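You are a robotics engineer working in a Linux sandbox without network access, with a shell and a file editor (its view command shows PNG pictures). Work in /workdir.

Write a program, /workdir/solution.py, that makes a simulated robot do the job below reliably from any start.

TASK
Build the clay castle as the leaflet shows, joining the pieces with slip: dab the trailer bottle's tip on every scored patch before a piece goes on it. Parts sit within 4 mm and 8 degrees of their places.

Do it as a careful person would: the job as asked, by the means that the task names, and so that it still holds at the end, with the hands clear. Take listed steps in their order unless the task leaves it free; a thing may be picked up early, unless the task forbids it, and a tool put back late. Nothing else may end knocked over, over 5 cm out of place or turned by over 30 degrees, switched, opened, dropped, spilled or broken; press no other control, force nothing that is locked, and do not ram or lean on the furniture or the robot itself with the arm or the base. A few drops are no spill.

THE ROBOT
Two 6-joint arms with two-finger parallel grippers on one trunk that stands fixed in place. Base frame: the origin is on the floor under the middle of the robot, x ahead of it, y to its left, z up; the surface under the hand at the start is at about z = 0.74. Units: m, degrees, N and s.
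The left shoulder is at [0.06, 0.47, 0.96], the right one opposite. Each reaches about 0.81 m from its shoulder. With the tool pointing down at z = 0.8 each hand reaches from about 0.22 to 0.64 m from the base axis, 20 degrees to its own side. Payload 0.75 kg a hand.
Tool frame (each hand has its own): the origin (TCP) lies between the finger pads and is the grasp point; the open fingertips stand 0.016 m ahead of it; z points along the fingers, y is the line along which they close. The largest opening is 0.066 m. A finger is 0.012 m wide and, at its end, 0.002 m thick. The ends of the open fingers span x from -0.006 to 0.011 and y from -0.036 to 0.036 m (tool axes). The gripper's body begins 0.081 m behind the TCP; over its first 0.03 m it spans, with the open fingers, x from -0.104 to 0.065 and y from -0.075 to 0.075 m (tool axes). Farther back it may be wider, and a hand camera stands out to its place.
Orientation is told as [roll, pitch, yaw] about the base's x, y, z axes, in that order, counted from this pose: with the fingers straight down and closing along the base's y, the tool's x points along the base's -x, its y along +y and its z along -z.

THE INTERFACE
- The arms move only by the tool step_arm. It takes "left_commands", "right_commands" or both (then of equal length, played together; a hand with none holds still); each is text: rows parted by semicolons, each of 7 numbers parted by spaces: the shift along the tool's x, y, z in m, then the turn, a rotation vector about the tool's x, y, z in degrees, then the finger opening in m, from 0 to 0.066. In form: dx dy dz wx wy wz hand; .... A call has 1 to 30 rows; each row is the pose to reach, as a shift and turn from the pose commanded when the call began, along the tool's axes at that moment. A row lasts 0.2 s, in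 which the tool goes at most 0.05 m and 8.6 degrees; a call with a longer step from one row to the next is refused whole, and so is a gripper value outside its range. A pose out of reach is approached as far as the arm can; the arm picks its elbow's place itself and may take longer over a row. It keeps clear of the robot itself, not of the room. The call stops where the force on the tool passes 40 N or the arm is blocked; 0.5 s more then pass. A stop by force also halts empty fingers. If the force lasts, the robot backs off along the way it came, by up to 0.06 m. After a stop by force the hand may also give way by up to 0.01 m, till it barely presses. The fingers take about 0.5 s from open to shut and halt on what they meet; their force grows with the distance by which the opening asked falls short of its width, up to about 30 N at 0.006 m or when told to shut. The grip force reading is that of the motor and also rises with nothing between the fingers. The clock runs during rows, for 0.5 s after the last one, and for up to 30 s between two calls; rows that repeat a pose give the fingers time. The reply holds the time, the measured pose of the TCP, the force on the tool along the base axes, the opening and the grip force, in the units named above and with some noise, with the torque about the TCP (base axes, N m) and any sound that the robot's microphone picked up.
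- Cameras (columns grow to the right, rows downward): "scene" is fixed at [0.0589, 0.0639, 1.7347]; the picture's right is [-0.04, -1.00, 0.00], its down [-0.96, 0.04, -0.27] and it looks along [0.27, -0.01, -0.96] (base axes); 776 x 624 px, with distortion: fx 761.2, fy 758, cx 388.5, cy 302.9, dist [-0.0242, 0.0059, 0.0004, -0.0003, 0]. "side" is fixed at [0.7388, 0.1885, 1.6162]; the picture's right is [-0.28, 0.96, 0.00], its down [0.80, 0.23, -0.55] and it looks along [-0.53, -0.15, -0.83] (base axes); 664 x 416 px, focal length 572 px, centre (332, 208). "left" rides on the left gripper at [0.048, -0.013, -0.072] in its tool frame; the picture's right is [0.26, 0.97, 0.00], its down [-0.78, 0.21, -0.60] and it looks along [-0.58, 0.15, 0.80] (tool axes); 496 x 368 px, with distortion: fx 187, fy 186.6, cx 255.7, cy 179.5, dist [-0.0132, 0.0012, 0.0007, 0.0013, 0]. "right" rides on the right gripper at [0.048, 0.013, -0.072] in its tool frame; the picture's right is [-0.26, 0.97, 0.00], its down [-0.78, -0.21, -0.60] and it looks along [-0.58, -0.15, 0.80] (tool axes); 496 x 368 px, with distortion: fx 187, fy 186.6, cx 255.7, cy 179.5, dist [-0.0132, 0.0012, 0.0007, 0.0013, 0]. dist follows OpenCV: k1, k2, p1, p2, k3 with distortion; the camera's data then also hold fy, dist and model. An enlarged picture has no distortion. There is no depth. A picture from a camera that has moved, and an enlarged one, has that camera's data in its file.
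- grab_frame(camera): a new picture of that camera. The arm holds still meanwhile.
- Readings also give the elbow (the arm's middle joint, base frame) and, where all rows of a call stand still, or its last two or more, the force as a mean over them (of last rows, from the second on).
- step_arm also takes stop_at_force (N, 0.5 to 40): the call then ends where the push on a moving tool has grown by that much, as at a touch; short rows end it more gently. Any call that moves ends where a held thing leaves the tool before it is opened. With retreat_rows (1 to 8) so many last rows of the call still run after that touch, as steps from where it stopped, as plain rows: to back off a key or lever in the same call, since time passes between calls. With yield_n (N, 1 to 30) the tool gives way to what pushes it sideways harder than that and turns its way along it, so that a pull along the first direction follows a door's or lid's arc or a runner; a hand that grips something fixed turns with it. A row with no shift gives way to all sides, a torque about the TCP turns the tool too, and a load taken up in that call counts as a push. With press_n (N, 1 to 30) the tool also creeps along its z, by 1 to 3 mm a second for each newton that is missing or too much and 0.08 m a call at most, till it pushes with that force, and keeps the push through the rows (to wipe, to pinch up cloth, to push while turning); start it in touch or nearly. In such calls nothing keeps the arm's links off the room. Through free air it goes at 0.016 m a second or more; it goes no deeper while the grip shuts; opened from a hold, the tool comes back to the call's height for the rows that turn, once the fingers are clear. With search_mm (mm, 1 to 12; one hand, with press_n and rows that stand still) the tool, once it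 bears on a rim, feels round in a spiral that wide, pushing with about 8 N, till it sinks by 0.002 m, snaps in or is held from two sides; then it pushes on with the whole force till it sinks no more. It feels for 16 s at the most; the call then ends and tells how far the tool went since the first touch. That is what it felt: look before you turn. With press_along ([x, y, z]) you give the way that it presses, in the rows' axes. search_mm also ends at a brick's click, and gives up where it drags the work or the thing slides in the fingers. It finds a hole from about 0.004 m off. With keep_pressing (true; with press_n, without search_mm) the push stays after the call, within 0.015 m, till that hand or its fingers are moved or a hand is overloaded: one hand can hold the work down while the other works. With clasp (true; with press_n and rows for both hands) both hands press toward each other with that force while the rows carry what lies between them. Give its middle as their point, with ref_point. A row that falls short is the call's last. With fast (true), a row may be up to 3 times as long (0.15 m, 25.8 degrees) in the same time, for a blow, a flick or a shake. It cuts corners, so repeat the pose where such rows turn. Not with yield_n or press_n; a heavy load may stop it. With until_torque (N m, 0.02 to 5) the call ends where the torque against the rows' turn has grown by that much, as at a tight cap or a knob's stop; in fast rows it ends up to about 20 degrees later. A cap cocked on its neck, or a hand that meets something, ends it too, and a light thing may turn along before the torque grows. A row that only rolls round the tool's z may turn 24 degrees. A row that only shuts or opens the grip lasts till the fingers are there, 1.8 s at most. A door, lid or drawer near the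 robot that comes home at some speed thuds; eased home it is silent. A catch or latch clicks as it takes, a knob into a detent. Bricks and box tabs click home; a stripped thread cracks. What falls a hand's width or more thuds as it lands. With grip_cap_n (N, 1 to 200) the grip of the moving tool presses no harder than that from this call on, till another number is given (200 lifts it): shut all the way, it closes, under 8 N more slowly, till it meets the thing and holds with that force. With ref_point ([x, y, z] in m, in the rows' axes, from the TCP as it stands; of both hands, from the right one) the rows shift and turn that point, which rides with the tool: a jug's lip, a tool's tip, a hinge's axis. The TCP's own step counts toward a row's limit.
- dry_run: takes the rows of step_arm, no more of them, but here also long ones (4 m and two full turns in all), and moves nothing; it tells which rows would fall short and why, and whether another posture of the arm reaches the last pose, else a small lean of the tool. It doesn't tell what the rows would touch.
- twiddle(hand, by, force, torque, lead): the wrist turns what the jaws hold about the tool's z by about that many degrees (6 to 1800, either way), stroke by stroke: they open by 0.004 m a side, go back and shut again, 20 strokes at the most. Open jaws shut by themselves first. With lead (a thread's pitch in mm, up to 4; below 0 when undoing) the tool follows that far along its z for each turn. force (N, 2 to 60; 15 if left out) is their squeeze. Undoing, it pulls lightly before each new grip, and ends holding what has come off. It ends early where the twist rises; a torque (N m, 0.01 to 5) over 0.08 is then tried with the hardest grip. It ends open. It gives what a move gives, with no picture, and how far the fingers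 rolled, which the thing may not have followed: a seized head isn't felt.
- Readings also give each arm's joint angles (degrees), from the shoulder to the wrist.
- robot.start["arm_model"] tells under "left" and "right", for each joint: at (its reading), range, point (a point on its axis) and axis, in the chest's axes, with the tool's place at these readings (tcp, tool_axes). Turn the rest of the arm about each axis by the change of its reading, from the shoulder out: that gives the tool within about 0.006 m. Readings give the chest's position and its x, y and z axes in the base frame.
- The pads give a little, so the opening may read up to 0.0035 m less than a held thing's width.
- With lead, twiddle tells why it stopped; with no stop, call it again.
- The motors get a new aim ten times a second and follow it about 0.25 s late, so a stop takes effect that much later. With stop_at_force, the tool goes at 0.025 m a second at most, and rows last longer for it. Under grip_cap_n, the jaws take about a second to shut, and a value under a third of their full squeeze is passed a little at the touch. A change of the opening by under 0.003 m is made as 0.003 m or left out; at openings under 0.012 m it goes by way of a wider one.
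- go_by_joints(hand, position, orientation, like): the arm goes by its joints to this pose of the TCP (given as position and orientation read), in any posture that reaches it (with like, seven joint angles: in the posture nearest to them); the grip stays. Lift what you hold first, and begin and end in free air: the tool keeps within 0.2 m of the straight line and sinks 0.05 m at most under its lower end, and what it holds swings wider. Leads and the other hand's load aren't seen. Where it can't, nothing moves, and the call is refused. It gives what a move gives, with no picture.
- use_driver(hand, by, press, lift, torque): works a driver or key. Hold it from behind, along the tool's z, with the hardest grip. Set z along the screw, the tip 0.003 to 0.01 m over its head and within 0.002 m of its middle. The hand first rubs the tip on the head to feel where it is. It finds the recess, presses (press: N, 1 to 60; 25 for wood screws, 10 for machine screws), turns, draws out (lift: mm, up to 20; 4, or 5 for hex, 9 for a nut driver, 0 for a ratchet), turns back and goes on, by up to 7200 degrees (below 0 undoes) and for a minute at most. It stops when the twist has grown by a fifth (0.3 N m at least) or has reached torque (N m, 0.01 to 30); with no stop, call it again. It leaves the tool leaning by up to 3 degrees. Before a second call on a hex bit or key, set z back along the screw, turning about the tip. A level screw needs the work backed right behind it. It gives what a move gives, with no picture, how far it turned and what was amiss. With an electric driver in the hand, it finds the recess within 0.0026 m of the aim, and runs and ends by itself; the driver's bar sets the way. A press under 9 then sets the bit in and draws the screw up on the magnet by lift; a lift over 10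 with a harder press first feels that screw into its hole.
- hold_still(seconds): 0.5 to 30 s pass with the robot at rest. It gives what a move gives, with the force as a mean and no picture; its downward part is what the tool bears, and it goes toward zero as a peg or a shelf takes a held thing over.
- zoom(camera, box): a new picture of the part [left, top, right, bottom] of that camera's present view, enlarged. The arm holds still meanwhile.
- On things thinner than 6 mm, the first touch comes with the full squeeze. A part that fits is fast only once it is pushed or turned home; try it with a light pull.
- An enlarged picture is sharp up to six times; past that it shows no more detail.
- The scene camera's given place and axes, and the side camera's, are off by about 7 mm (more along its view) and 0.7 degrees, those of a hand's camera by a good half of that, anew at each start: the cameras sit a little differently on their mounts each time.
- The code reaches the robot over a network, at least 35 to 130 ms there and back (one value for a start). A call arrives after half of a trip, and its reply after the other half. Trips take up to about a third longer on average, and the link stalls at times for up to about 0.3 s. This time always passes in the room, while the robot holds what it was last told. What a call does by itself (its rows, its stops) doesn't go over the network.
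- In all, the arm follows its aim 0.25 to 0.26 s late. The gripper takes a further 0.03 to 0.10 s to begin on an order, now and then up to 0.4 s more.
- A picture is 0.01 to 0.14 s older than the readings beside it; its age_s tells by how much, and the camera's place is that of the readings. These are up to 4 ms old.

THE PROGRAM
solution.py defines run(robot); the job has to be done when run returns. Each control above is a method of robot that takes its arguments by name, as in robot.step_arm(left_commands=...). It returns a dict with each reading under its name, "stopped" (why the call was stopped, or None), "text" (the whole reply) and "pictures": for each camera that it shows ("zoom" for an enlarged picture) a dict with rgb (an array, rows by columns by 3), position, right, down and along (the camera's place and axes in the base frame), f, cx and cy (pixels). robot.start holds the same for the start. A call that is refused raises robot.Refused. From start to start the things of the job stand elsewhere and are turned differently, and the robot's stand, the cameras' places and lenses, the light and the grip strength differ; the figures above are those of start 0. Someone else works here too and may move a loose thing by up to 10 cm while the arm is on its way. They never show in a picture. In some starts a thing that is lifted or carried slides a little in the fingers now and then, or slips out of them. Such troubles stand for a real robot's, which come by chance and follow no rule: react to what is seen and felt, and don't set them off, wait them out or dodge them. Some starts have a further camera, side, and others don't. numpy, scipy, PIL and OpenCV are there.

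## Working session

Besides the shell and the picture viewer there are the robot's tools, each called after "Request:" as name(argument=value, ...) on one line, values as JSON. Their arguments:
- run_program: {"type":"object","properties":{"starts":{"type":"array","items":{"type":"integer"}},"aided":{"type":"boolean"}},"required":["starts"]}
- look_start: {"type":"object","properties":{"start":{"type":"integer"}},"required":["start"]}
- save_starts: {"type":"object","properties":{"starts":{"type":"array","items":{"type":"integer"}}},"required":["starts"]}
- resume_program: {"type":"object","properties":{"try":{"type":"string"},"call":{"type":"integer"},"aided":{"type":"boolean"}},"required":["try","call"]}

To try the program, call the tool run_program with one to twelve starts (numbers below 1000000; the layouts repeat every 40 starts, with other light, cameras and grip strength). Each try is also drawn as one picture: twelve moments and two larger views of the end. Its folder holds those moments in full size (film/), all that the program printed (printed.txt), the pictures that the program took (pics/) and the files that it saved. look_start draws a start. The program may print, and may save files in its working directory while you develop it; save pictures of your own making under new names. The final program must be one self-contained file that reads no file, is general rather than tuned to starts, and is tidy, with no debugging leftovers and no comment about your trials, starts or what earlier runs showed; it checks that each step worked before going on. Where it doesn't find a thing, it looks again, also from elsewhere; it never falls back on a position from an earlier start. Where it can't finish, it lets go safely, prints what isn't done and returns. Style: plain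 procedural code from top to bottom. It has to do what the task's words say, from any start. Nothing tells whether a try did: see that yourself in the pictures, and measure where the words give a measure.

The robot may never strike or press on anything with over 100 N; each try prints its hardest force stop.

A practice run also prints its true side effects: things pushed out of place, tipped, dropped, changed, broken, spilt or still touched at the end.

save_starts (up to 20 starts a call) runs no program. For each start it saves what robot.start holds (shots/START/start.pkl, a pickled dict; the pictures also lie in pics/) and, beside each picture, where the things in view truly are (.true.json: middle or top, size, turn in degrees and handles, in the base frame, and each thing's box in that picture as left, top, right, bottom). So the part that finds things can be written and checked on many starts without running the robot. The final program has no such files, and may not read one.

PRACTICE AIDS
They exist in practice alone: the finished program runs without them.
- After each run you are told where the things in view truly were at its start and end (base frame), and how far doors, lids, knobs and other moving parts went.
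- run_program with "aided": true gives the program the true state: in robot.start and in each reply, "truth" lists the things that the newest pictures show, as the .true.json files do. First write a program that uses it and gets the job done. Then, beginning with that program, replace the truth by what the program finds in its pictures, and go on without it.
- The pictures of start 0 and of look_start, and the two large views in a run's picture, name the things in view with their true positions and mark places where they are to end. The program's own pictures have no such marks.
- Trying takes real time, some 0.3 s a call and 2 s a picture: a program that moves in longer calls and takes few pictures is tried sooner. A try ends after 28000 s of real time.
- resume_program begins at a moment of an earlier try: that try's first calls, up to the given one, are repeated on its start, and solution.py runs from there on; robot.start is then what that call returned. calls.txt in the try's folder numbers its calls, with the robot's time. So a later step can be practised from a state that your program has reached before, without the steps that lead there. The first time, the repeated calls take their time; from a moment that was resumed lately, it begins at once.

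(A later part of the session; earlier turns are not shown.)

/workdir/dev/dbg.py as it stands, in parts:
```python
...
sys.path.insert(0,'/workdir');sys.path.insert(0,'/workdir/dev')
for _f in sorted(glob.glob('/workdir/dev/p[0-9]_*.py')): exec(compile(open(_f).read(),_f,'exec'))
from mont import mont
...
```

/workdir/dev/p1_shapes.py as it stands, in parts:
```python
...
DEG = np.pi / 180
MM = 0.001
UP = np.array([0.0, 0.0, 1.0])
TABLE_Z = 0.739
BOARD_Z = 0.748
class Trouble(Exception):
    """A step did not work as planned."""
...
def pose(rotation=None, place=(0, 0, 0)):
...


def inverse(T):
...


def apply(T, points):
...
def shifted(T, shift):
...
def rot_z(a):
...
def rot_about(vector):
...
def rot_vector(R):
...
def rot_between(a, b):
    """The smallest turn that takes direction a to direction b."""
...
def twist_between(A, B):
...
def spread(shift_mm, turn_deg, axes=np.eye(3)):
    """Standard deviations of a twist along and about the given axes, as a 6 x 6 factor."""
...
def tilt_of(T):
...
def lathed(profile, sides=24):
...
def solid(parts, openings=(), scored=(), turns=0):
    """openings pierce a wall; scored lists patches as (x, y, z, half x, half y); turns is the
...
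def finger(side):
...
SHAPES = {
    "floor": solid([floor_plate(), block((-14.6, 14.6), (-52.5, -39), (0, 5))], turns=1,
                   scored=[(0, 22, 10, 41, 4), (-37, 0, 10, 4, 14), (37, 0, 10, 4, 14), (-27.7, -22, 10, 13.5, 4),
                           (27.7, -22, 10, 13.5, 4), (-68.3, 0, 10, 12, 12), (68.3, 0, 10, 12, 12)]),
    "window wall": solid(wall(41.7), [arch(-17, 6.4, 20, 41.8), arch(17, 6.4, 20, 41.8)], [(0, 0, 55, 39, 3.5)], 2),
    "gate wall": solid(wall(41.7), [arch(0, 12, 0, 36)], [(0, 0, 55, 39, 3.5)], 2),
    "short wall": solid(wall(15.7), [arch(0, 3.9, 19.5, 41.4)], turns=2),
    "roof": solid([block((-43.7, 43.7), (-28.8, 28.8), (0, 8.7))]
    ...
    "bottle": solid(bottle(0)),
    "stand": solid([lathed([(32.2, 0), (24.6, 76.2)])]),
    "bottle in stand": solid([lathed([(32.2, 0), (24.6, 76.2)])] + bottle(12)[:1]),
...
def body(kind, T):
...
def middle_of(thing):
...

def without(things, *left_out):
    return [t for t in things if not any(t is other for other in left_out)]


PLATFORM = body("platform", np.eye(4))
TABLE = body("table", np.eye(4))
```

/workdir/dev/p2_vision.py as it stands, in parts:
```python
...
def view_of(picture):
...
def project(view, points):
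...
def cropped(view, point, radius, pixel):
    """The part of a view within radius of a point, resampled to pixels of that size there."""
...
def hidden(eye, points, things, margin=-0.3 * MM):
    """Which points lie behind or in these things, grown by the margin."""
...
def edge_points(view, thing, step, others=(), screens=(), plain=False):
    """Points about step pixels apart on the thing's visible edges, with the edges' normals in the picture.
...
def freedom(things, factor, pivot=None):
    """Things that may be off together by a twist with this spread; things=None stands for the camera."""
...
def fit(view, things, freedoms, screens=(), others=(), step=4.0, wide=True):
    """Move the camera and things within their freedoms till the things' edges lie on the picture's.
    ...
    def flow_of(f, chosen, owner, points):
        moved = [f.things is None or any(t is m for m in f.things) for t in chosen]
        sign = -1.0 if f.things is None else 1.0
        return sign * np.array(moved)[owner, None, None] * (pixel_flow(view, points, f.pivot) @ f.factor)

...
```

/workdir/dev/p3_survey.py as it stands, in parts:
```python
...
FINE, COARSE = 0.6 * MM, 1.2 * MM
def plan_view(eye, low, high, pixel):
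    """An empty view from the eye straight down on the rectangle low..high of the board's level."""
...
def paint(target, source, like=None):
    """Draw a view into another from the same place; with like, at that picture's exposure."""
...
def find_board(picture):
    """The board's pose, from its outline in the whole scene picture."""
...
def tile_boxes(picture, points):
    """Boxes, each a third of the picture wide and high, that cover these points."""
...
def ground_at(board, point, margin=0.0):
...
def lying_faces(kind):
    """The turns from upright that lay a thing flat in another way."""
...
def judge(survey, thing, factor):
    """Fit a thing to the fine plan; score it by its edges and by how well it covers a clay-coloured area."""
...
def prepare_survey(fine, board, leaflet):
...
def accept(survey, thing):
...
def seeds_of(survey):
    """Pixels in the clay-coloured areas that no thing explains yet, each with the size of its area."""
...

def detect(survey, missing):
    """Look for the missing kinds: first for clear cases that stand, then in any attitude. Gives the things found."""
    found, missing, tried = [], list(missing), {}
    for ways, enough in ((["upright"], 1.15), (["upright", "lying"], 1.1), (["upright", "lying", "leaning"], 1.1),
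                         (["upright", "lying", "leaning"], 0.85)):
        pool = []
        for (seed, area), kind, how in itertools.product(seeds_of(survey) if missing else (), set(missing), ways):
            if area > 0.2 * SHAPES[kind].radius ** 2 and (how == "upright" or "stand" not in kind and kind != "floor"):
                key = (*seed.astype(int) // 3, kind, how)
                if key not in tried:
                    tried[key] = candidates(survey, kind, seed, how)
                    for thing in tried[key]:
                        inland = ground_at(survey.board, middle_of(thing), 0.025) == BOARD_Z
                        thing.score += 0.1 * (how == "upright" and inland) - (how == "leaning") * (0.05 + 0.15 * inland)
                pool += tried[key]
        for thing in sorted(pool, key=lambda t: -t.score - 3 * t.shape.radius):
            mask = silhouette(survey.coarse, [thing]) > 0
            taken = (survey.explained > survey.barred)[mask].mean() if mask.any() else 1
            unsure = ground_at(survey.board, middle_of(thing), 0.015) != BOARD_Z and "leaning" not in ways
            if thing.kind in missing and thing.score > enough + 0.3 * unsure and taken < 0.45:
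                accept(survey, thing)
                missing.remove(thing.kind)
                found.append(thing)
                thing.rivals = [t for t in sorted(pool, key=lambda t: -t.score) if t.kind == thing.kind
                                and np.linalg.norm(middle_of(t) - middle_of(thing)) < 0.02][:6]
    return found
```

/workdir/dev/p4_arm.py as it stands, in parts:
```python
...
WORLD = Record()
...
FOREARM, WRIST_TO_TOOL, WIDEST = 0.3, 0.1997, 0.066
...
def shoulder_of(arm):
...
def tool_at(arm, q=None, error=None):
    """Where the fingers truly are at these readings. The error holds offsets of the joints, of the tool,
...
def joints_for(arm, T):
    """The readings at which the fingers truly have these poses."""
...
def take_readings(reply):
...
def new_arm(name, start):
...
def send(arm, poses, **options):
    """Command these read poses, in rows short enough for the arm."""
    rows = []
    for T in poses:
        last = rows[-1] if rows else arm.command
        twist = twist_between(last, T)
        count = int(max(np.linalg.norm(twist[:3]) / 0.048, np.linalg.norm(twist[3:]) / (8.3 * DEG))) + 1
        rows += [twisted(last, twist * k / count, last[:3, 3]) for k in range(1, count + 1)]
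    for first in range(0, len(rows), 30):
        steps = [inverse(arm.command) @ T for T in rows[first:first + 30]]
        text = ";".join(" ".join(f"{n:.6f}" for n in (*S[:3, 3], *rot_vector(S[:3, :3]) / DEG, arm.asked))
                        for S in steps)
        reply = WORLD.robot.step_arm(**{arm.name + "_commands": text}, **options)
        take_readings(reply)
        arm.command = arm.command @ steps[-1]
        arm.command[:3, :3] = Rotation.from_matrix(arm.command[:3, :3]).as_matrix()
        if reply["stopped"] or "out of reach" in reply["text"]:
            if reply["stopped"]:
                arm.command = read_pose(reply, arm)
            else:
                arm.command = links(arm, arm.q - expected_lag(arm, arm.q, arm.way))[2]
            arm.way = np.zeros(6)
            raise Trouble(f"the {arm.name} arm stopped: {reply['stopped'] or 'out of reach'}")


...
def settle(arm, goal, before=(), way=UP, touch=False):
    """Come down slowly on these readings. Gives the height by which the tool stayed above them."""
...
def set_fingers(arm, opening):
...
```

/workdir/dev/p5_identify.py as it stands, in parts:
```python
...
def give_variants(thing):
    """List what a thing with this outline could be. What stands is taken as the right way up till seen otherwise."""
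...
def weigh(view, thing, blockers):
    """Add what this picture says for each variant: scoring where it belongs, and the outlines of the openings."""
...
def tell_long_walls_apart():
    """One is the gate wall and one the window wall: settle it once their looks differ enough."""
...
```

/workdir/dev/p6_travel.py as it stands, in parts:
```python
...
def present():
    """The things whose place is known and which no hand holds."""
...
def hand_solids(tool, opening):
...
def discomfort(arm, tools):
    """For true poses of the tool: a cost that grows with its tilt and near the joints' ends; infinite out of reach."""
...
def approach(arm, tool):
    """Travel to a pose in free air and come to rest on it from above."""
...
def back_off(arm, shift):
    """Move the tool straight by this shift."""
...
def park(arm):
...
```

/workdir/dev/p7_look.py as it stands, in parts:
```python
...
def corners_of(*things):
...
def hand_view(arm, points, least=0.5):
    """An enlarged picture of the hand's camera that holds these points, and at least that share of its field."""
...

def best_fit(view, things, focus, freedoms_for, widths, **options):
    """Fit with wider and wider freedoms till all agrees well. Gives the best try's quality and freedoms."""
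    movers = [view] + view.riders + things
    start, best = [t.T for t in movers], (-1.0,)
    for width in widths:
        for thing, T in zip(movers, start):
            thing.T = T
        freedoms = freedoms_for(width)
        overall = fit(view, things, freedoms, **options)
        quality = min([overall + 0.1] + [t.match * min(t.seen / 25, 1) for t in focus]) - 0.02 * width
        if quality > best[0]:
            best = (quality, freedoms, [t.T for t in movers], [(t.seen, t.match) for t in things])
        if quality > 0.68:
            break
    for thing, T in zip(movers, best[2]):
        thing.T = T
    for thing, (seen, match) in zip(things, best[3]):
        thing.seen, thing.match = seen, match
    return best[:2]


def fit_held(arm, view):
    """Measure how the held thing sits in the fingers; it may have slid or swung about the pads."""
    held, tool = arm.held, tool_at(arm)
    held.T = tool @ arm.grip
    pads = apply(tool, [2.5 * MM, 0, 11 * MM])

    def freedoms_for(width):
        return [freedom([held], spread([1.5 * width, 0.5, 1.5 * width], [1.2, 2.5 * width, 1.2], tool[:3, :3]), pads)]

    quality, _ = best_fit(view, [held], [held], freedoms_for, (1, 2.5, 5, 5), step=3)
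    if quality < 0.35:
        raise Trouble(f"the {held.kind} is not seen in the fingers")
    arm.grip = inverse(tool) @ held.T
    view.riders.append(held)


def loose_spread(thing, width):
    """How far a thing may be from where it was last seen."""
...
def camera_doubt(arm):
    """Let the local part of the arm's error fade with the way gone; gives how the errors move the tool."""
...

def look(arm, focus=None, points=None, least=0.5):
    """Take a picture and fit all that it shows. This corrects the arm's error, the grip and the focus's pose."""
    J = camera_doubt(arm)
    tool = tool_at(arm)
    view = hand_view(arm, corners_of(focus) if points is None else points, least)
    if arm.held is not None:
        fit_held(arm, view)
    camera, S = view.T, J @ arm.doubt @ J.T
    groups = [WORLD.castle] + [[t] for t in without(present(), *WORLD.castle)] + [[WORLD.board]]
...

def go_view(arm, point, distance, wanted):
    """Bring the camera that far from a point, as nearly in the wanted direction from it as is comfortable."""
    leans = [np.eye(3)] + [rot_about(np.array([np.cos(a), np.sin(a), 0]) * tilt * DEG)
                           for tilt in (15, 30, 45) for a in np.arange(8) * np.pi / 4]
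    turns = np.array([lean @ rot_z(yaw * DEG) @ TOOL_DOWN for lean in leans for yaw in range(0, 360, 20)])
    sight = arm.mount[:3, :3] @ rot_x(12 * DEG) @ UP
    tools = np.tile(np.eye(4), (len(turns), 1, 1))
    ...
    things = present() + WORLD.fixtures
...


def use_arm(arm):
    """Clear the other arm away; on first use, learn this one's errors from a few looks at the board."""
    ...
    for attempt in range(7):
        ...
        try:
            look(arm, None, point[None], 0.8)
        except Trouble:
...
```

```bash
cd /workdir; python3 - <<'E'
s=open('/workdir/dev/p7_look.py').read()
a=s.index('def best_fit');b=s.index('def fit_held')
s=s[:a]+'''def best_fit(view, things, focus, freedoms_for, tries, **options):
    """Fit, try by try, till all agrees well. A try is a width of the freedoms and, if any, another pose for the
    first focus to start from. Gives the best try's quality and freedoms."""
    movers = [view] + view.riders + things
    start, best = [t.T for t in movers], (-1.0,)
    for width, rival in tries:
        for thing, T in zip(movers, start):
            thing.T = T
        if rival is not None:
            focus[0].T = rival
        freedoms = freedoms_for(width)
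        overall = fit(view, things, freedoms, **options)
        quality = min([overall + 0.15] + [t.match * min(t.seen / 25, 1) for t in focus]) - 0.02 * width
        if quality > best[0]:
            best = (quality, freedoms, [t.T for t in movers], [(t.seen, t.match) for t in things])
        if quality > (0.68 if rival is None else 0.85):
            break
    for thing, T in zip(movers, best[2]):
        thing.T = T
    for thing, (seen, match) in zip(things, best[3]):
        thing.seen, thing.match = seen, match
    return best[:2]


'''+s[b:]
s=s.replace("freedoms_for, (1, 2.5, 5, 5), step=3)","freedoms_for, [(width, None) for width in (1, 2.5, 5, 5)], step=3)")
a=s.index('def look(');b=s.index('def go_view')
s=s[:a]+'''def look(arm, focus, points, least=0.5, rivals=()):
    """Take a picture of these points and fit all that it shows. This corrects the arm's error, the grip, and
    the poses of the things in focus."""
    J = camera_doubt(arm)
    tool = tool_at(arm)
    view = hand_view(arm, points, least)
    if arm.held is not None:
        fit_held(arm, view)
    camera, S = view.T, J @ arm.doubt @ J.T
    groups = [WORLD.castle] + [[t] for t in without(present(), *WORLD.castle)] + [[WORLD.board]]
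    groups = [g for g in groups if among(g[0], focus) or sum(len(edge_points(view, t, 8, plain=True)[0]) for t in g) > 5]
    things = view.things = [t for group in groups for t in group]
    before = [t.T for t in things]

    def freedoms_for(width):
        return [freedom(None, np.linalg.cholesky(S), tool[:3, 3])] + [
            freedom(g, loose_spread(g[0], width if among(g[0], focus) else 0.8)) for g in groups]

    tries = [(1.5, T) for T in rivals] + [(width, None) for width in ((1, 1, 2.5, 2.5) if arm.looks > 1 else [1] * 8)]
    quality, freedoms = best_fit(view, things, focus, freedoms_for, tries, screens=[PLATFORM, WORLD.leaflet])
    if quality < 0.42:
        for thing, T in zip(things, before):
            thing.T = T
        WORLD.doubted = focus
        raise Trouble(f"the {focus[0].kind if focus else 'table'} is not where the {arm.name} hand expected it")
    for group in groups:
        for thing in group:
            fitted, kept = thing.T, among(group[0], focus)
            if thing.loose and len(thing.variants) > 1 and thing.match > 0.6 and (kept or thing.flat > thing.known):
                weigh(view, thing, things + view.riders)
            if not kept:
                thing.T = before[0] @ inverse(fitted) @ thing.T
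            del before[0]
    tell_long_walls_apart()
    gain = arm.doubt @ J.T @ np.linalg.inv(S)
    for _ in range(3):
        arm.error = arm.error + gain @ twist_between(tool_at(arm), view.T @ inverse(camera) @ tool)
    arm.doubt = arm.doubt - gain @ (S - freedoms[0].covariance) @ gain.T
    arm.looks += 1
    return view


'''+s[b:]
s=s.replace("look(arm, None, point[None], 0.8)","look(arm, [], point[None], 0.8)")
open('/workdir/dev/p7_look.py','w').write(s)

s=open('/workdir/dev/p1_shapes.py').read()
s=s.replace('''def without(things, *left_out):
    return [t for t in things if not any(t is other for other in left_out)]
''','''def among(thing, things):
    return any(thing is other for other in things)


def without(things, *left_out):
    return [t for t in things if not among(t, left_out)]


def likes_of(shape):
    """The turns about its own axis that leave a thing looking the same."""
    count = shape.turns or 24
    return np.array([pose(rot_z(2 * np.pi * k / count)) for k in range(count)])
''')
s=s.replace('''    "stand": solid(''','''    "bottle but its tip": solid(bottle(0)[:2] + [lathed([(2, 11), (5, 44)], 12)]),
    "stand": solid(''')
open('/workdir/dev/p1_shapes.py','w').write(s)

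s=open('/workdir/dev/p3_survey.py').read()
s=s.replace('def detect(survey, missing):','def detect(survey, missing, seeds=None):')
s=s.replace('''        pool = []
        for (seed, area), kind, how in itertools.product(seeds_of(survey) if missing else (), set(missing), ways):''','''        pool = []
        for (seed, area), kind, how in itertools.product(seeds or seeds_of(survey), sorted(set(missing)), ways):''')
s=s.replace('''thing.rivals = [t for t in sorted(pool''','''thing.rivals = [t.T for t in sorted(pool''')
open('/workdir/dev/p3_survey.py','w').write(s)

s=open('/workdir/dev/p4_arm.py').read()
s=s.replace('''        if reply["stopped"] or "out of reach" in reply["text"]:
''','''        dropped = arm.held is not None and ("left the tool" in reply["text"] or arm.opening < 3 * MM)
        if dropped:
            arm.held.lost, arm.held = True, None
        if dropped or reply["stopped"] or "out of reach" in reply["text"]:
''')
s=s.replace('''            raise Trouble(f"the {arm.name} arm stopped: {reply['stopped'] or 'out of reach'}")''','''            raise Trouble(f"the {arm.name} hand lost its hold" if dropped else
                          f"the {arm.name} arm stopped: {reply['stopped'] or 'out of reach'}")''')
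open('/workdir/dev/p4_arm.py','w').write(s)
s=open('/workdir/dev/p2_vision.py').read()
s=s.replace("moved = [f.things is None or any(t is m for m in f.things) for t in chosen]","moved = [f.things is None or among(t, f.things) for t in chosen]")
open('/workdir/dev/p2_vision.py','w').write(s)
E
cat > dev/p8_locate.py <<'E'


# ---------------------------------------------------------------- finding the things

IN_STAND = pose(None, (0, 0, 12 * MM))


def board_grid(xs, ys, zs):
    return apply(WORLD.board.T, np.array(list(itertools.product(xs, ys, zs))))


def plan_of(picture, tiles):
    centre = WORLD.board.T[:2, 3]
    plan = plan_view(picture.T[:3, 3], centre - [0.2, 0.42], centre + [0.32, 0.56], FINE)
    paint(plan, picture)
    whole = plan.rgb.copy()
    for tile in tiles:
        paint(plan, tile, whole)
    return plan


def scene_plan():
    """A plan of the table from enlarged scene pictures, set right by the board's outline."""
    for arm in WORLD.arms:
        park(arm)
    picture = view_of(WORLD.robot.grab_frame(camera="scene")["pictures"]["scene"])
    first = WORLD.leaflet is None
    if first:
        WORLD.board = find_board(picture)
    board = WORLD.board
    area = board_grid(np.arange(-0.5, 0.381, 0.02), np.arange(-0.14, 0.201, 0.02), [0.02])
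    plan = plan_of(picture, [view_of(WORLD.robot.zoom(camera="scene", box=box)["pictures"]["zoom"])
                             for box in tile_boxes(picture, area)])
    for share in (1, 0.5):
        match = fit(plan, [board], [freedom(None, share * spread([2, 2, 10], [0.6, 0.6, 0.5]), middle_of(board))],
                    [PLATFORM], step=5)
    if match < 0.3:
        raise Trouble("the board is not seen")
    if first:
        leaflet = WORLD.leaflet = body("leaflet", board.T @ pose(None, (0.025, 0.1535, 0)))
        fit(cropped(plan, middle_of(leaflet), 0.35, 1.5 * MM), [leaflet],
            [freedom([leaflet], spread([6, 15, 0], [0, 0, 1.5]), leaflet.T[:3, 3].copy())])
        WORLD.fixtures += [board, leaflet]
    return plan


def hand_plan(arm, along):
    """A plan of one part of the board from a hand's camera."""
    use_arm(arm)
    point = apply(WORLD.board.T, [along, 0.02, 0.01])
    go_view(arm, point, 0.28, UP)
    return plan_of(look(arm, [], point[None], 0.8), [])


def outline_kind(thing):
    return "window wall" if thing.kind in LONG_WALLS else thing.kind


def take_over(thing, found, survey):
    """A lost thing is this one that was found."""
    T = found.T
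    if thing is WORLD.floor and len(WORLD.castle) > 1:
        T = max(T, T @ pose(rot_z(np.pi)), key=lambda A: A[:3, 0] @ thing.T[:3, 0])
        for piece in WORLD.castle[1:]:
            piece.T = T @ inverse(thing.T) @ piece.T
    thing.T, thing.lost, thing.rivals = T, False, found.rivals
    thing.flat = found.flat and ground_at(WORLD.board, middle_of(thing), 0.012) == BOARD_Z and (
        tilt_of(T) < 5 * DEG or thing.kind == "turret")
    thing.sure = thing.flat
    if among(thing, WORLD.pieces):
        give_variants(thing)
        if thing.flat:
            weigh(survey.fine, thing, survey.things)


def locate(plan, check):
    """Search a plan for the lost things; with check, first see whether the others are still in their places."""
    survey, stand, bottle = prepare_survey(plan, WORLD.board, WORLD.leaflet), WORLD.stand, WORLD.bottle
    for thing in WORLD.castle[1:]:
        accept(survey, thing)
    for thing in without(present(), *WORLD.castle[1:]):
        trial = body(thing.kind, thing.T)
        survey.things, accepted = without(present(), thing), survey.things
        judge(survey, trial, loose_spread(thing, 1.0))
        survey.things = accepted
        thing.lost = check and trial.score < 0.95 and (trial.seen > 30 or thing is not bottle)
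        if not thing.lost:
            accept(survey, thing)
    bottle.lost = bottle.lost or (stand.lost and among(bottle, present()))
    lost = [t for t in without(WORLD.things, bottle) if t.lost]
    kinds = ["bottle in stand" if t is stand and bottle.lost else outline_kind(t) for t in lost]
    for found in detect(survey, kinds) if lost else ():
        take_over(next(t for t, kind in zip(lost, kinds) if t.lost and kind == found.kind), found, survey)
    if stand.lost:
        grid = project(survey.coarse, board_grid(np.arange(-0.36, 0.4, 0.05), np.arange(-0.1, 0.16, 0.05), [0.04]))
        for found in detect(survey, ["stand"], [(pixel, 1.0) for pixel in grid]):
            take_over(stand, found, survey)
    if bottle.lost and not stand.lost:
        home = body("bottle", stand.T @ IN_STAND)
        survey.things = [t for t in survey.things if "stand" not in t.kind] + [stand]
        judge(survey, home, spread([1, 1, 2], [2, 2, 0]))
        elsewhere = detect(survey, ["bottle"]) if home.match < 0.5 else []
        if elsewhere:
            take_over(bottle, elsewhere[0], survey)
        elif home.match > 0.3:
            bottle.T, bottle.lost, bottle.flat, bottle.sure = stand.T @ IN_STAND, False, False, True
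    tell_long_walls_apart()


def find_things():
    """Look over the table with the scene camera, and with the hands for what that does not show."""
    for thing in WORLD.doubted:
        thing.lost = True
    WORLD.doubted = []
    locate(scene_plan(), True)
    left, right = WORLD.arms
    for arm, along in ((left, -0.2), (left, -0.38), (right, 0.0), (right, 0.24)):
        if any(t.lost for t in WORLD.things) and arm.held is None and not WORLD.floor.lost:
            locate(hand_plan(arm, along), False)


def bottle_is_home():
    return np.linalg.norm((inverse(WORLD.stand.T @ IN_STAND) @ WORLD.bottle.T)[:3, 3]) < 15 * MM


def aligned(T, piece):
    """Of the poses that have the same outline as T, the one turned least from the piece's."""
    turns = [v.turn for v in piece.variants] or [np.eye(4)]
    return max((T @ turn @ like for turn in turns for like in likes_of(piece.shape)),
               key=lambda A: np.trace(A[:3, :3].T @ piece.T[:3, :3]))


def telling_side(piece, sides_seen):
    """The direction from which a look would tell most about a piece."""
    faces = [(piece.T @ v.turn)[:3, 2] for v in piece.variants if v.odds > piece.variants[0].odds - 2.01]
    if "wall" in piece.kind:
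        faces = [piece.T[:3, 1], -piece.T[:3, 1]]
    home = min((shoulder_of(arm) - middle_of(piece) for arm in WORLD.arms), key=np.linalg.norm)
    sides = [np.array([0.7 * np.cos(a), 0.7 * np.sin(a), 0.71]) for a in np.arange(16) * np.pi / 8]
    return max(sides, key=lambda side: sum(np.clip(face @ side, 0, 0.6) for face in faces) * (not piece.known)
               + 0.5 * home @ side - 2 * sum(max(side @ seen - 0.55, 0) for seen in sides_seen))


def inspect(piece):
    """Look at a piece from several sides till two looks agree on its pose and it is clear which way up it is."""
    arm = min(WORLD.arms, key=lambda a: np.linalg.norm(shoulder_of(a) - middle_of(piece)))
    sides_seen, looks = [], 0
    while not (piece.sure and (piece.known or not piece.variants)):
        if len(sides_seen) == 6:
            if not looks:
                raise Trouble(f"the {piece.kind} cannot be made out")
            piece.sure = piece.known = True
            return
        use_arm(arm)
        arm.asked = WIDEST
        sides_seen.append(telling_side(piece, sides_seen))
        go_view(arm, middle_of(piece), 0.14 + piece.shape.radius, sides_seen[-1])
        last = piece.T
        try:
            look(arm, [piece], corners_of(piece), 0.45,
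                 [] if piece.flat else [piece.T] + [aligned(T, piece) for T in piece.rivals])
        except Trouble:
            if piece.flat:
                raise
            continue
        change = np.linalg.norm(apply(aligned(last, piece), piece.shape.middle) - middle_of(piece))
        turned = rot_vector(aligned(last, piece)[:3, :3].T @ piece.T[:3, :3]) * [1, 1, piece.shape.turns > 0]
        piece.sure = piece.sure or (looks > 0 and change < 6 * MM and np.linalg.norm(turned) < 6 * DEG)
        looks, WORLD.doubted = looks + 1, []
E
cat > dev/p9_route.py <<'E'


# ---------------------------------------------------------------- grasps, and routes by way of the board

# For each kind: the axis along which the fingers close, x and z of the spot they pinch (mm), and a cost.
PINCHES = {
    "window wall": [(1, 0, 44, 0), (2, 0, 0, 1)],
    "gate wall": [(1, 0, 46, 0), (2, 22, 0, 1)],
    "short wall": [(1, 0, 49.5, 0), (0, 0, 42, 0.2), (0, 0, 28, 0.4)],
    "roof": [(1, 0, 4.5, 0)],
    "turret": [(1, 0, 14, 0), (2, 0, 0, 0.2)],
    "spire": [(1, 0, 5, 0)],
    "tower": [(1, 0, 52, 0), (1, 0, 36, 0.3)],
    "cone": [(1, 0, 5, 0)],
    "bottle": [(1, 0, 114, 0), (1, 0, 96, 0.4)],
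}
CARRY_COST = 3.0


def grasps_of(kind):
    """Tool poses in the thing's frame, with the fingertips inside its outline; their widths and costs."""
    shape, found = SHAPES[kind], []
    low, high = shape.parts[0].corners.min(0), shape.parts[0].corners.max(0)
    for (axis, x, z, cost), sign, angle in itertools.product(PINCHES[kind], (1, -1), np.arange(0, 360, 10) * DEG):
        closing = sign * np.eye(3)[axis]
        along = rot_about(closing * angle) @ np.eye(3)[(axis + 1) % 3]
        across = np.cross(closing, along)
        spot = np.where(closing, (low + high) / 2, np.array([x, 0, z]) * MM)
        room = np.where(along > 0, high - spot, spot - low) - 1.6 * MM - 5 * MM * np.abs(across)
        advance = min([7 * MM] + [r / abs(a) for r, a in zip(room, along) if abs(a) > 0.1])
        T = pose(np.c_[across, closing, along], spot + (advance - 16 * MM) * along - 2.65 * MM * across)
        if (sign > 0 or axis == 2) and advance > -2.5 * MM and gap([body("palm", T)], [body(kind, np.eye(4))]) > 0:
            if kind == "bottle":
                cost += min(((np.arctan2(-across[2], -along[2]) - 22 * DEG) / (12 * DEG)) ** 2, 4)
            found.append((T, (high - low)[axis], cost + max(across[2], 0) + (7 * MM - advance) / (15 * MM)))
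    return Record(**dict(zip(("T", "width", "cost"), map(np.array, zip(*found)))))


def way_out(tool):
    """The most upward direction that keeps the open fingers on both sides of a thing."""
    way = UP - tool[2, 1] * tool[:3, 1]
    return way / np.linalg.norm(way)


def corridor(tool, opening, others, rise):
    return min(gap(hand_solids(shifted(tool, h * way_out(tool)), opening), others, 14 * MM)
               for h in np.linspace(0, rise, int(rise / 0.02) + 2))


def crowding(tool, width, others, rise):
    """A cost that grows as the open hand, on its way down, comes near other things or the ground."""
    opening = min(width + 12 * MM, WIDEST)
    near = corridor(tool, opening, others, rise)
    low = gap(hand_solids(tool, opening), [TABLE, WORLD.board], 1 * MM)
    return np.inf if near < 1.5 * MM or low < -2.5 * MM else 3 * (1 - near / (14 * MM)) ** 2 + (1 - low / MM) / 2


def roomy_opening(tool, width, others):
    """The opening that leaves most room on both sides of each finger."""
    def room(opening):
        low = gap(hand_solids(tool, opening), [TABLE, WORLD.board], 1 * MM)
        return min(corridor(tool, opening, others, 0.02), (opening - width) / 2) + 2 * low

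    return max((min(width + extra * MM, WIDEST) for extra in (9, 13, 18, 24)), key=room)


def hand_costs(arm, tools, ground, rise):
    """The discomfort of many tool poses and of those above them; infinite where the palm would meet the ground."""
    ground, rise = (np.broadcast_to(a, tools.shape[:-2]) for a in (ground, rise))
    cost = np.full(tools.shape[:-2], np.inf)
    chosen = (tools[..., 2, 2] < -0.45) & (np.abs(tools[..., 2, 1]) < 0.65)
    some = tools[chosen]
    clear = (some[:, 2, :3] @ SHAPES["palm"].corners.T).min(1) + some[:, 2, 3] - ground[chosen]
    low = discomfort(arm, some) + 6 * some[:, 2, 1] ** 2 + np.where(clear < 0, np.inf, np.clip(1 - clear / 0.015, 0, 1))
    some[:, 2, 3] += rise[chosen] + 12 * MM
    cost[chosen] = np.maximum(low, discomfort(arm, some))
    return cost


def lowest_of(poses, shape):
    return (poses[..., 2, :3] @ shape.corners.T).min(-1) + poses[..., 2, 3]


def free_places(piece, others, lying):
    """Poses in which a piece could rest on free parts of the board, with a cost for each."""
    shape, poses, costs = piece.shape, [], []
    grid = board_grid(np.arange(-0.3, 0.301, 0.0125), np.arange(-0.09, 0.091, 0.015), [BOARD_Z - TABLE_Z])
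    room = np.min([np.linalg.norm(grid[:, None, :2] - apply(t.T, part.dots)[::2, :2], axis=2).min(1)
                   - 0.02 * (t is WORLD.floor or t is WORLD.bottle) for t in others for part in t.shape.parts], 0)
    local = apply(inverse(WORLD.board.T), grid)
    cells = np.floor(local[:, 0] / 0.0751) * 2 + (local[:, 1] > 0)
    for R in [np.eye(3)] + (lying_faces(piece.kind) if lying else []):
        corners = (shape.corners - shape.middle) @ R.T
        radius = np.hypot(*corners[:, :2].T).max()
        spare = np.minimum(room - max(radius, 0.025), 0.02 + 3 * (0.11 - np.abs(local[:, 1]) - radius))
        upright = R[2, 2] > 0.9
        yaws = np.arange(0, 360 / (shape.turns or 360) if upright else 360, 15 if upright else 30) * DEG
        for cell in np.unique(cells):
            i = np.argmax(np.where(cells == cell, spare, -1))
            if spare[i] > 0.012:
                middle = grid[i] - corners[:, 2].min() * UP
                poses += [pose(rot_z(yaw) @ R, middle - rot_z(yaw) @ R @ shape.middle) for yaw in yaws]
                costs += [1.5 * max(1 - spare[i] / 0.045, 0) + 0.7 * (not upright)] * len(yaws)
    return np.array(poses).reshape(-1, 4, 4), np.array(costs)


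def cheapest_chain(least, extras):
    """least[state, arm, grasp] is the cost of holding so in state 0 (start), 1 (goal) or on the board.
    Gives the total and the carries as (from, to, arm, grasp)."""
    to_go, from_place = [least[1]], []
    for _ in range(3 if len(extras) else 0):
        from_place.append((least[2:] + to_go[-1]).min((1, 2)) + CARRY_COST + extras)
        to_go.append((least[2:] + from_place[-1][:, None, None]).min(0))
    totals = [(least[0] + cost).min() for cost in to_go]
    state, carries = 0, []
    for remaining in range(int(np.argmin(totals)), -1, -1):
        arm, grasp = np.unravel_index(np.argmin(least[state] + to_go[remaining]), least.shape[1:])
        target = 2 + np.argmin(least[2:, arm, grasp] + from_place[remaining - 1]) if remaining else 1
        carries.append((state, target, arm, grasp))
        state = target
    return min(totals), carries


def route(piece, goal, rise, ghosts=()):
    """The first carry of the cheapest way to the goal: straight there, or by new grasps on the board.

    ghosts stand in for pieces that will be in the castle by then."""
    grasps, near = grasps_of(piece.kind), without(present(), piece) + list(ghosts)
    others = near + [WORLD.leaflet, PLATFORM]
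    for staged in (False, True):
        places, extras = free_places(piece, near, tilt_of(piece.T) > 40 * DEG) if staged else (np.zeros((0, 4, 4)), [])
        states = np.concatenate([[piece.T, goal], places])
        rises = np.where(np.arange(len(states)) == 1, rise, 0.04)
        tools = (states[:, None] @ likes_of(piece.shape))[:, :, None] @ grasps.T
        ground = np.minimum(lowest_of(states, piece.shape), BOARD_Z + 0.01)
        cost = np.stack([hand_costs(arm, tools, ground[:, None, None], rises[:, None, None]) + grasps.cost / 2
                         for arm in WORLD.arms], 1)
        least, checked = cost.min(2), set()
        for _ in range(1500):
            total, carries = cheapest_chain(least, extras)
            holds = {(state, arm, cost[state, arm, :, grasp].argmin(), grasp)
                     for start, end, arm, grasp in carries for state in (start, end)} - checked
            if not holds or total == np.inf:
                break
            for state, arm, like, grasp in holds:
                cost[state, :, like, grasp] += crowding(tools[state, like, grasp], grasps.width[grasp], others,
                                                        rises[state])
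                least[state, :, grasp] = cost[state, :, :, grasp].min(1)
                checked |= {(state, 0, like, grasp), (state, 1, like, grasp)}
        if not holds and total < (np.inf if staged else CARRY_COST + 1.5) or (
                not holds and total < np.inf and piece is WORLD.bottle):
            _, end, arm, grasp = carries[0]
            return Record(arm=WORLD.arms[arm], width=grasps.width[grasp], place=None if end == 1 else states[end],
                          grasp=inverse(piece.T) @ tools[0, cost[0, arm, :, grasp].argmin(), grasp],
                          cost=total, carries=len(carries))
    raise Trouble(f"no grasp takes the {piece.kind} to its place")


def best_place(arm, poses, rise, extras=0.0):
    """The index of the pose that the held thing can best be set down in."""
    others = present() + [WORLD.leaflet, PLATFORM]
    tools = poses @ inverse(arm.grip)
    cost = hand_costs(arm, tools, BOARD_Z - 5 * MM, rise) + extras
    cost += 0.15 * np.nan_to_num(np.abs(joints_for(arm, tools) - arm.q).max(1))
    checked = np.zeros(len(cost), bool)
    while cost.min() < np.inf and not checked[cost.argmin()]:
        i = cost.argmin()
        cost[i], checked[i] = cost[i] + crowding(tools[i], arm.width, others, rise), True
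    if cost.min() == np.inf:
        raise Trouble(f"the {arm.held.kind} cannot be set down there as it is held")
    return cost.argmin()
E
cat > dev/pa_build.py <<'E'


# ---------------------------------------------------------------- picking up and setting down

def miss_of(T, goal):
    """How far a pose is from its goal: the distance and the angle."""
    twist = twist_between(goal, T)
    return np.linalg.norm(twist[:3]), np.linalg.norm(twist[3:])


def clearing_height(piece, tool):
    """How far the fingers must rise from this grasp to be well over the piece."""
    return corners_of(piece)[:, 2].max() - apply(tool, [0, 0, 16 * MM])[2] + 20 * MM


def pick(arm, piece, grasp, width):
    """Look at the piece from just above, come down around it, close and lift. grasp is in the piece's frame."""
    use_arm(arm)
    others = without(present(), piece) + [WORLD.leaflet, PLATFORM]
    arm.asked = roomy_opening(piece.T @ grasp, width, others)
    way = way_out(piece.T @ grasp)
    above = min(clearing_height(piece, piece.T @ grasp), 0.06) * way
    variant = piece.variants[:1]
    for _ in range(3):
        approach(arm, shifted(piece.T @ grasp, above))
        look(arm, [piece], corners_of(piece))
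        if variant and variant[0] is not piece.variants[0]:
            raise Trouble(f"the {piece.kind} lies another way up than it seemed")
        distance, angle = miss_of(tool_at(arm), shifted(piece.T @ grasp, above))
        if distance < 4 * MM and angle < 5 * DEG:
            break
    for attempt in range(3):
        settle(arm, joints_for(arm, piece.T @ grasp), way=way)
        miss = tool_at(arm)[:3, 3] - (piece.T @ grasp)[:3, 3]
        if miss @ way > 7 * MM or attempt == 2 and np.linalg.norm(miss) > 4 * MM:
            raise Trouble(f"the fingers did not get around the {piece.kind}")
        if np.linalg.norm(miss - (miss @ way) * way) < 1.3 * MM and abs(miss @ way) < 1.6 * MM:
            break
    set_fingers(arm, 0)
    if not -5 * MM < arm.opening - width < 3 * MM:
        set_fingers(arm, width + 14 * MM)
        WORLD.doubted = [piece]
        raise Trouble(f"the fingers did not close on the {piece.kind}")
    seen = inverse(piece.T) @ tool_at(arm)
    slide = grasp[:3, 1] @ (grasp[:3, 3] - seen[:3, 3])
    arm.grip = inverse(pose(rot_between(seen[:3, 1], grasp[:3, 1]) @ seen[:3, :3], seen[:3, 3] + slide * grasp[:3, 1]))
    arm.held, arm.width = piece, width
    back_off(arm, (0.085 if piece is WORLD.bottle else 0.03) * way)


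def touch_down(arm, tool, before=()):
    """Lower the tool to this pose and on, till what it holds bears lightly. Gives the height where it touched."""
    for depth in np.array([2.5, 5.5, 8.5]) * MM:
        short = settle(arm, joints_for(arm, shifted(tool, -depth * UP)), before, touch=True)
        if short > 1.3 * MM:
            return short - depth
        before = ()
    raise Trouble(f"the {arm.held.kind} met nothing where it should")


def release(arm, place):
    """Open the fingers, leave the piece level on its place, and rise clear of it."""
    piece, tool = arm.held, tool_at(arm)
    T = tool @ arm.grip
    piece.T = pose(rot_between(T[:3, :3] @ place[2, :3], UP) @ T[:3, :3], [*T[:2, 3], place[2, 3]])
    piece.flat, piece.sure, piece.rivals = piece is not WORLD.bottle, True, []
    arm.held = None
    set_fingers(arm, roomy_opening(tool, arm.width, without(present(), piece) + [WORLD.leaflet]))
    back_off(arm, min(clearing_height(piece, tool), 0.06) * way_out(tool))


def hover_over(arm, anchor, places, rise, aside, extras=0.0):
    """Carry the held thing over the best of these places (in the anchor's frame) and look. Gives that place."""
    focus = [] if anchor is WORLD.board else [anchor]
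    for _ in range(3):
        place = places[best_place(arm, anchor.T @ places, rise, extras)]
        above = rise * UP + anchor.T[:3, :3] @ aside
        approach(arm, shifted(anchor.T @ place @ inverse(arm.grip), above))
        look_at_place(arm, focus, anchor.T @ place)
        distance, angle = miss_of(tool_at(arm) @ arm.grip, shifted(anchor.T @ place, above))
        if distance < 3.5 * MM and angle < 5 * DEG:
            break
    return place


def look_at_place(arm, focus, place):
    kind = arm.held.kind
    return look(arm, focus, corners_of(body(kind, tool_at(arm) @ arm.grip), body(kind, place)), 0.55)


def put_down(arm, anchor, places, rise=0.025, extras=0.0):
    """Set the held thing down on the board or in the stand."""
    place = hover_over(arm, anchor, places, rise, np.zeros(3), extras)
    tool = anchor.T @ place @ inverse(arm.grip)
    if touch_down(arm, tool, [(joints_for(arm, shifted(tool, 0.5 * rise * UP)), 3)]) > 9 * MM:
        raise Trouble(f"the {arm.held.kind} met something on its way down")
    release(arm, anchor.T @ place)


def put_away(arm):
    """Free the hand: the bottle goes into its stand, a piece onto the board."""
    piece = arm.held
    if piece is WORLD.bottle:
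        return put_down(arm, WORLD.stand, IN_STAND @ likes_of(piece.shape), 0.082)
    places, extras = free_places(piece, present(), True)
    likes = likes_of(piece.shape)
    places = (inverse(WORLD.board.T) @ places[:, None] @ likes).reshape(-1, 4, 4)
    put_down(arm, WORLD.board, places, extras=3 * np.repeat(extras, len(likes)))


def bring_near(piece, goal, rise, ghosts=()):
    """Set a piece down anew, as often as needed, till one carry takes it to the goal. Gives that carry."""
    for _ in range(6):
        inspect(piece)
        carry = route(piece, goal, rise, ghosts)
        if carry.place is None:
            return carry
        pick(carry.arm, piece, carry.grasp, carry.width)
        put_down(carry.arm, WORLD.board, inverse(WORLD.board.T) @ carry.place @ likes_of(piece.shape))
        look(carry.arm, [piece], corners_of(piece))
    raise Trouble(f"the {piece.kind} does not come to lie ready")


def join(arm, step):
    """Set the held piece on its place in the castle, look, and set it anew if it stands off."""
    piece, floor = arm.held, WORLD.floor
    place = hover_over(arm, floor, step.place @ likes_of(piece.shape), step.rise, step.aside)

    def tool_for(shift):
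        return shifted(floor.T @ place @ inverse(arm.grip), shift)

    beside = joints_for(arm, tool_for(20 * MM * UP + floor.T[:3, :3] @ step.aside))
    settle(arm, joints_for(arm, tool_for(6 * MM * UP)), [(beside, 1 + int(step.rise / 0.012))])
    look_at_place(arm, [floor], floor.T @ place)
    if WORLD.time - step.dabbed > SLIP_LIFE:
        raise Trouble(f"the slip for the {piece.kind} has dried")
    lead = np.zeros(3)
    for allowed in np.array([1.5, 1.8, 2.2, 3.0]) * MM:
        aim = tool_for(lead)
        touch_down(arm, aim)
        lead -= 0.6 * (tool_at(arm)[:3, 3] - aim[:3, 3] + lead) * [1, 1, 0]
        look_at_place(arm, [floor], floor.T @ place)
        twist = twist_between(floor.T @ place, tool_at(arm) @ arm.grip)
        if (np.linalg.norm(twist[:2]) < allowed and abs(twist[2]) < 3.5 * MM and np.linalg.norm(twist[3:5]) < 4 * DEG
                and abs(twist[5]) * (piece.shape.turns > 0) < 3 * DEG):
            break
    else:
        raise Trouble(f"the {piece.kind} does not settle on its place")
    release(arm, floor.T @ place)
    step.dabbed = -np.inf
    look(arm, [piece, floor], corners_of(piece), 0.55)
    if off_place(piece, step):
        raise Trouble(f"the {piece.kind} did not stay on its place")
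    piece.loose, step.piece, step.joined = False, piece, WORLD.time
    WORLD.castle.append(piece)


def off_place(piece, step):
    twist = min((twist_between(WORLD.floor.T @ step.place @ like, piece.T) for like in likes_of(piece.shape)),
                key=lambda t: abs(t[5]))
    return np.linalg.norm(twist[:3]) > 4.5 * MM or np.linalg.norm(twist[3:]) > 8 * DEG


# ---------------------------------------------------------------- slip

SLIP_LIFE, SETTING_TIME, CARRY_TIME = 230.0, 35.0, 45.0


def dab_spots(patch):
    x, y, z, half_x, half_y = patch
    if half_x == half_y:
        offsets = [(7 * MM * np.cos(a), 7 * MM * np.sin(a)) for a in np.array([90, 210, 330]) * DEG]
    else:
        reach = 0.75 * max(half_x, half_y)
        offsets = np.outer(np.linspace(-reach, reach, 3 if reach < 0.02 else 5), [half_x > half_y, half_x < half_y])
    return np.array([(x + dx, y + dy, z) for dx, dy in offsets])


def dab_turn(arm, spots):
    """How to hold the bottle at these spots: in reach, clear of the castle, and with its tip in view."""
    leans = [np.eye(3)] + [rot_about(np.array([np.cos(a), np.sin(a), 0]) * tilt * DEG)
                           for tilt in (8, 16, 24, 32) for a in np.arange(12) * np.pi / 6]
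    turns = np.array([lean @ rot_z(yaw * DEG) for lean in leans for yaw in range(0, 360, 15)])
    bottles = np.tile(np.eye(4), (len(turns), len(spots), 1, 1))
    bottles[..., :3, :3], bottles[..., :3, 3] = turns[:, None], spots
    tools = bottles @ inverse(arm.grip)
    cost = hand_costs(arm, tools, BOARD_Z, 0.02).max(1) + (np.arccos(turns[:, 2, 2].clip(-1, 1)) / (25 * DEG)) ** 2
    cost += 0.3 * np.nan_to_num(np.abs(joints_for(arm, tools[:, 0]) - arm.q).max(1))
    checked, things = np.zeros(len(cost), bool), present() + [WORLD.leaflet]
    while cost.min() < np.inf and not checked[cost.argmin()]:
        i = cost.argmin()
        near = min(gap(hand_solids(tool, arm.width) + [body("bottle but its tip", T)], things, 9 * MM)
                   for tool, T in zip(tools[i], bottles[i]))
        unseen = hidden(apply(tools[i, 0], arm.mount[:3, 3]), spots + 3 * MM * UP, things, 1 * MM).mean()
        cost[i], checked[i] = cost[i] + (np.inf if near < 3 * MM else 4 * (1 - near / (9 * MM)) + 2 * unseen), True
    if cost.min() == np.inf:
        raise Trouble("the bottle cannot be brought to a patch")
    return turns[cost.argmin()]


def dab_patch(arm, support, patch):
    """Touch several spots of a scored patch with the bottle's tip."""
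    spots = dab_spots(patch)
    R = dab_turn(arm, apply(support.T, spots))

    def tool_for(spot, height):
        return pose(R, apply(support.T, spot) + height * UP) @ inverse(arm.grip)

    def look_at_tip():
        return look(arm, [WORLD.floor], np.vstack([apply(support.T, spots),
                                                   apply(tool_at(arm) @ arm.grip, [(0, 0, 0), (0, 0, 0.09)])]), 0.5)

    for height in (25 * MM, 8 * MM):
        approach(arm, tool_for(spots[0], height))
        look_at_tip()
    touched, before = 0.0, ()
    for spot in spots:
        touched += 0.7 * touch_down(arm, tool_for(spot, touched), before)
        if touched > 6 * MM:
            raise Trouble("the bottle met something on its way down")
        before = [(joints_for(arm, shifted(tool_at(arm), 9 * MM * UP)), 2)]
    back_off(arm, 25 * MM * UP)
    look_at_tip()


def dab(steps):
    """Take the bottle, dab the patches of these steps, and put it back."""
    bottle, arm = WORLD.bottle, WORLD.arms[1]
    if not bottle_is_home():
        carry = bring_near(bottle, WORLD.stand.T @ IN_STAND, 0.082)
        pick(carry.arm, bottle, carry.grasp, carry.width)
        put_away(carry.arm)
    carry = route(bottle, bottle.T, 0.085)
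    arm = carry.arm
    pick(arm, bottle, carry.grasp, carry.width)
    for step in steps:
        began = None
        for support, index in step.patches:
            wait_till(support.joined + SETTING_TIME)
            began = began or WORLD.time
            dab_patch(arm, support.piece, support.piece.shape.scored[index])
        step.dabbed = began
    put_away(arm)


def wait_till(time):
    while WORLD.time < time:
        take_readings(WORLD.robot.hold_still(seconds=float(np.clip(time - WORLD.time, 0.5, 30))))


# ---------------------------------------------------------------- the job

def leaflet_steps():
    """The steps in the leaflet's order, in rounds that are dabbed together."""
    def step(kind, place, patches, rise=25, aside=(0, 0), yaw=0):
        return Record(kind=kind, place=pose(rot_z(yaw * DEG), np.array(place) * MM), patches=patches, rise=rise * MM,
                      aside=np.r_[aside, 0] * MM, piece=None, dabbed=-np.inf, joined=None)

    floor = Record(piece=WORLD.floor, joined=-np.inf)
    back = step("window wall", (0, 22.7, 10), [(floor, 0)])
    sides = [step("short wall", (37 * x, 0, 10), [(floor, i)], 68, (0, -4), 90) for x, i in ((-1, 1), (1, 2))]
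    front = step("gate wall", (0, -22.7, 10), [(floor, 3), (floor, 4)], 68, (0, -4))
    roof = step("roof", (0, 0, 65), [(back, 0), (front, 0)])
    turret = step("turret", (0, 0, 74), [(roof, 0)])
    spire = step("spire", (0, 0, 102), [(turret, 0)])
    towers = [step("tower", (68.3 * x, 0, 10), [(floor, i)], 75, (4 * x, 0)) for x, i in ((-1, 5), (1, 6))]
    cones = [step("cone", (68.3 * x, 0, 80), [(tower, 0)], 25, (2 * x, 0)) for x, tower in zip((-1, 1), towers)]
    return [[back] + sides, [front], [roof], [turret], [spire] + towers, cones]


def build_round(steps):
    """Lay the round's pieces ready, dab their patches, and join as many as the slip stays wet for."""
    for piece in WORLD.pieces:
        if piece.loose and not piece.lost:
            inspect(piece)
    chosen, ghosts = [], []
    for step in steps:
        goal = WORLD.floor.T @ step.place
        free = [t for t in without(WORLD.pieces, *chosen) if t.kind == step.kind and t.loose and not t.lost]
        if not free:
            raise Trouble(f"a {step.kind} is not found")
        chosen.append(min(free, key=lambda t: np.linalg.norm(t.T[:3, 3] - goal[:3, 3])))
        bring_near(chosen[-1], goal, step.rise, ghosts)
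        ghosts.append(body(step.kind, goal))
    if WORLD.time + CARRY_TIME - steps[0].dabbed > SLIP_LIFE:
        dab([step for k, step in enumerate(steps) if WORLD.time + (k + 2) * CARRY_TIME - step.dabbed > SLIP_LIFE])
    for step, piece in zip(steps, chosen):
        if WORLD.time + CARRY_TIME - step.dabbed > SLIP_LIFE:
            return
        carry = bring_near(piece, WORLD.floor.T @ step.place, step.rise)
        pick(carry.arm, piece, carry.grasp, carry.width)
        join(carry.arm, step)


def recover():
    """After a trouble: get the hands out of the work, see where everything is, and free the hands."""
    for arm in WORLD.arms:
        if not arm.parked:
            if arm.held is None and arm.asked == 0:
                arm.asked = 20 * MM
            back_off(arm, (0.085 if arm.held is WORLD.bottle else 0.05) * UP)
    find_things()
    for arm in WORLD.arms:
        if arm.held is not None:
            put_away(arm)
    for thing in (WORLD.floor, WORLD.stand, WORLD.bottle):
        if thing.lost:
            raise Trouble(f"the {thing.kind} is not found")


def begin(robot):
    WORLD.robot, WORLD.board, WORLD.leaflet = robot, None, None
    WORLD.arms = [new_arm(name, robot.start) for name in ("left", "right")]
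    take_readings(robot.start)
    WORLD.things = [body(kind, np.eye(4)) for kind in ("floor", "stand", "bottle", *LONG_WALLS, "roof", "turret",
                                                       "spire", *2 * ["short wall", "tower", "cone"])]
    for thing in WORLD.things:
        thing.lost = True
    WORLD.floor, WORLD.stand, WORLD.bottle, *WORLD.pieces = WORLD.things
    WORLD.castle, WORLD.fixtures, WORLD.doubted = [WORLD.floor], [TABLE, PLATFORM], []
    WORLD.rounds, WORLD.shaken = leaflet_steps(), True


def work(robot):
    troubles = 0
    while troubles < 20:
        try:
            if WORLD.shaken:
                recover()
                WORLD.shaken = False
            for arm in WORLD.arms:
                if arm.looks < 3:
                    use_arm(arm)
            steps = next((steps for steps in WORLD.rounds if steps[-1].joined is None), None)
            if steps is None:
                break
            build_round([step for step in steps if step.joined is None])
        except (Trouble, robot.Refused) as trouble:
            print(f"{WORLD.time:.0f} s: {trouble}")
            troubles, WORLD.shaken = troubles + 1, True
    for arm in WORLD.arms:
        park(arm)
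    wait_till(max(step.joined or 0 for steps in WORLD.rounds for step in steps) + SETTING_TIME)
    for step in itertools.chain(*WORLD.rounds):
        if step.joined is None:
            print(f"Not done: a {step.kind} is not on the castle.")


def run(robot):
    begin(robot)
    work(robot)
E
sed -i "s#p\[0-9\]_\*#p[0-9a]_*#" dev/dbg.py
cat > build.sh <<'E'
#!/bin/sh
# build.sh [dev part...] : concatenate the parts into solution.py
cd /workdir; cat dev/p[0-9a]_*.py "$@" > solution.py; python3 -m py_compile solution.py && wc -l solution.py
E
chmod +x build.sh; ./build.sh; cat runs/028_start3/calls.txt | head -5; ls runs/028_start3; grep -h "left the tool" -r runs/*/printed.txt runs/*/calls.txt | head -5
```

```text
1961 solution.py
1 4.6 s step_arm
2 7.3 s step_arm
3 8.3 s step_arm
4 9.9 s step_arm
5 10.9 s step_arm
calls.txt
film
film.png
log.pkl
pics
printed.txt
solution.py
STOP stopped in row 3 (right hand): the held thing left the tool; the commanded pose is now the measured one
```

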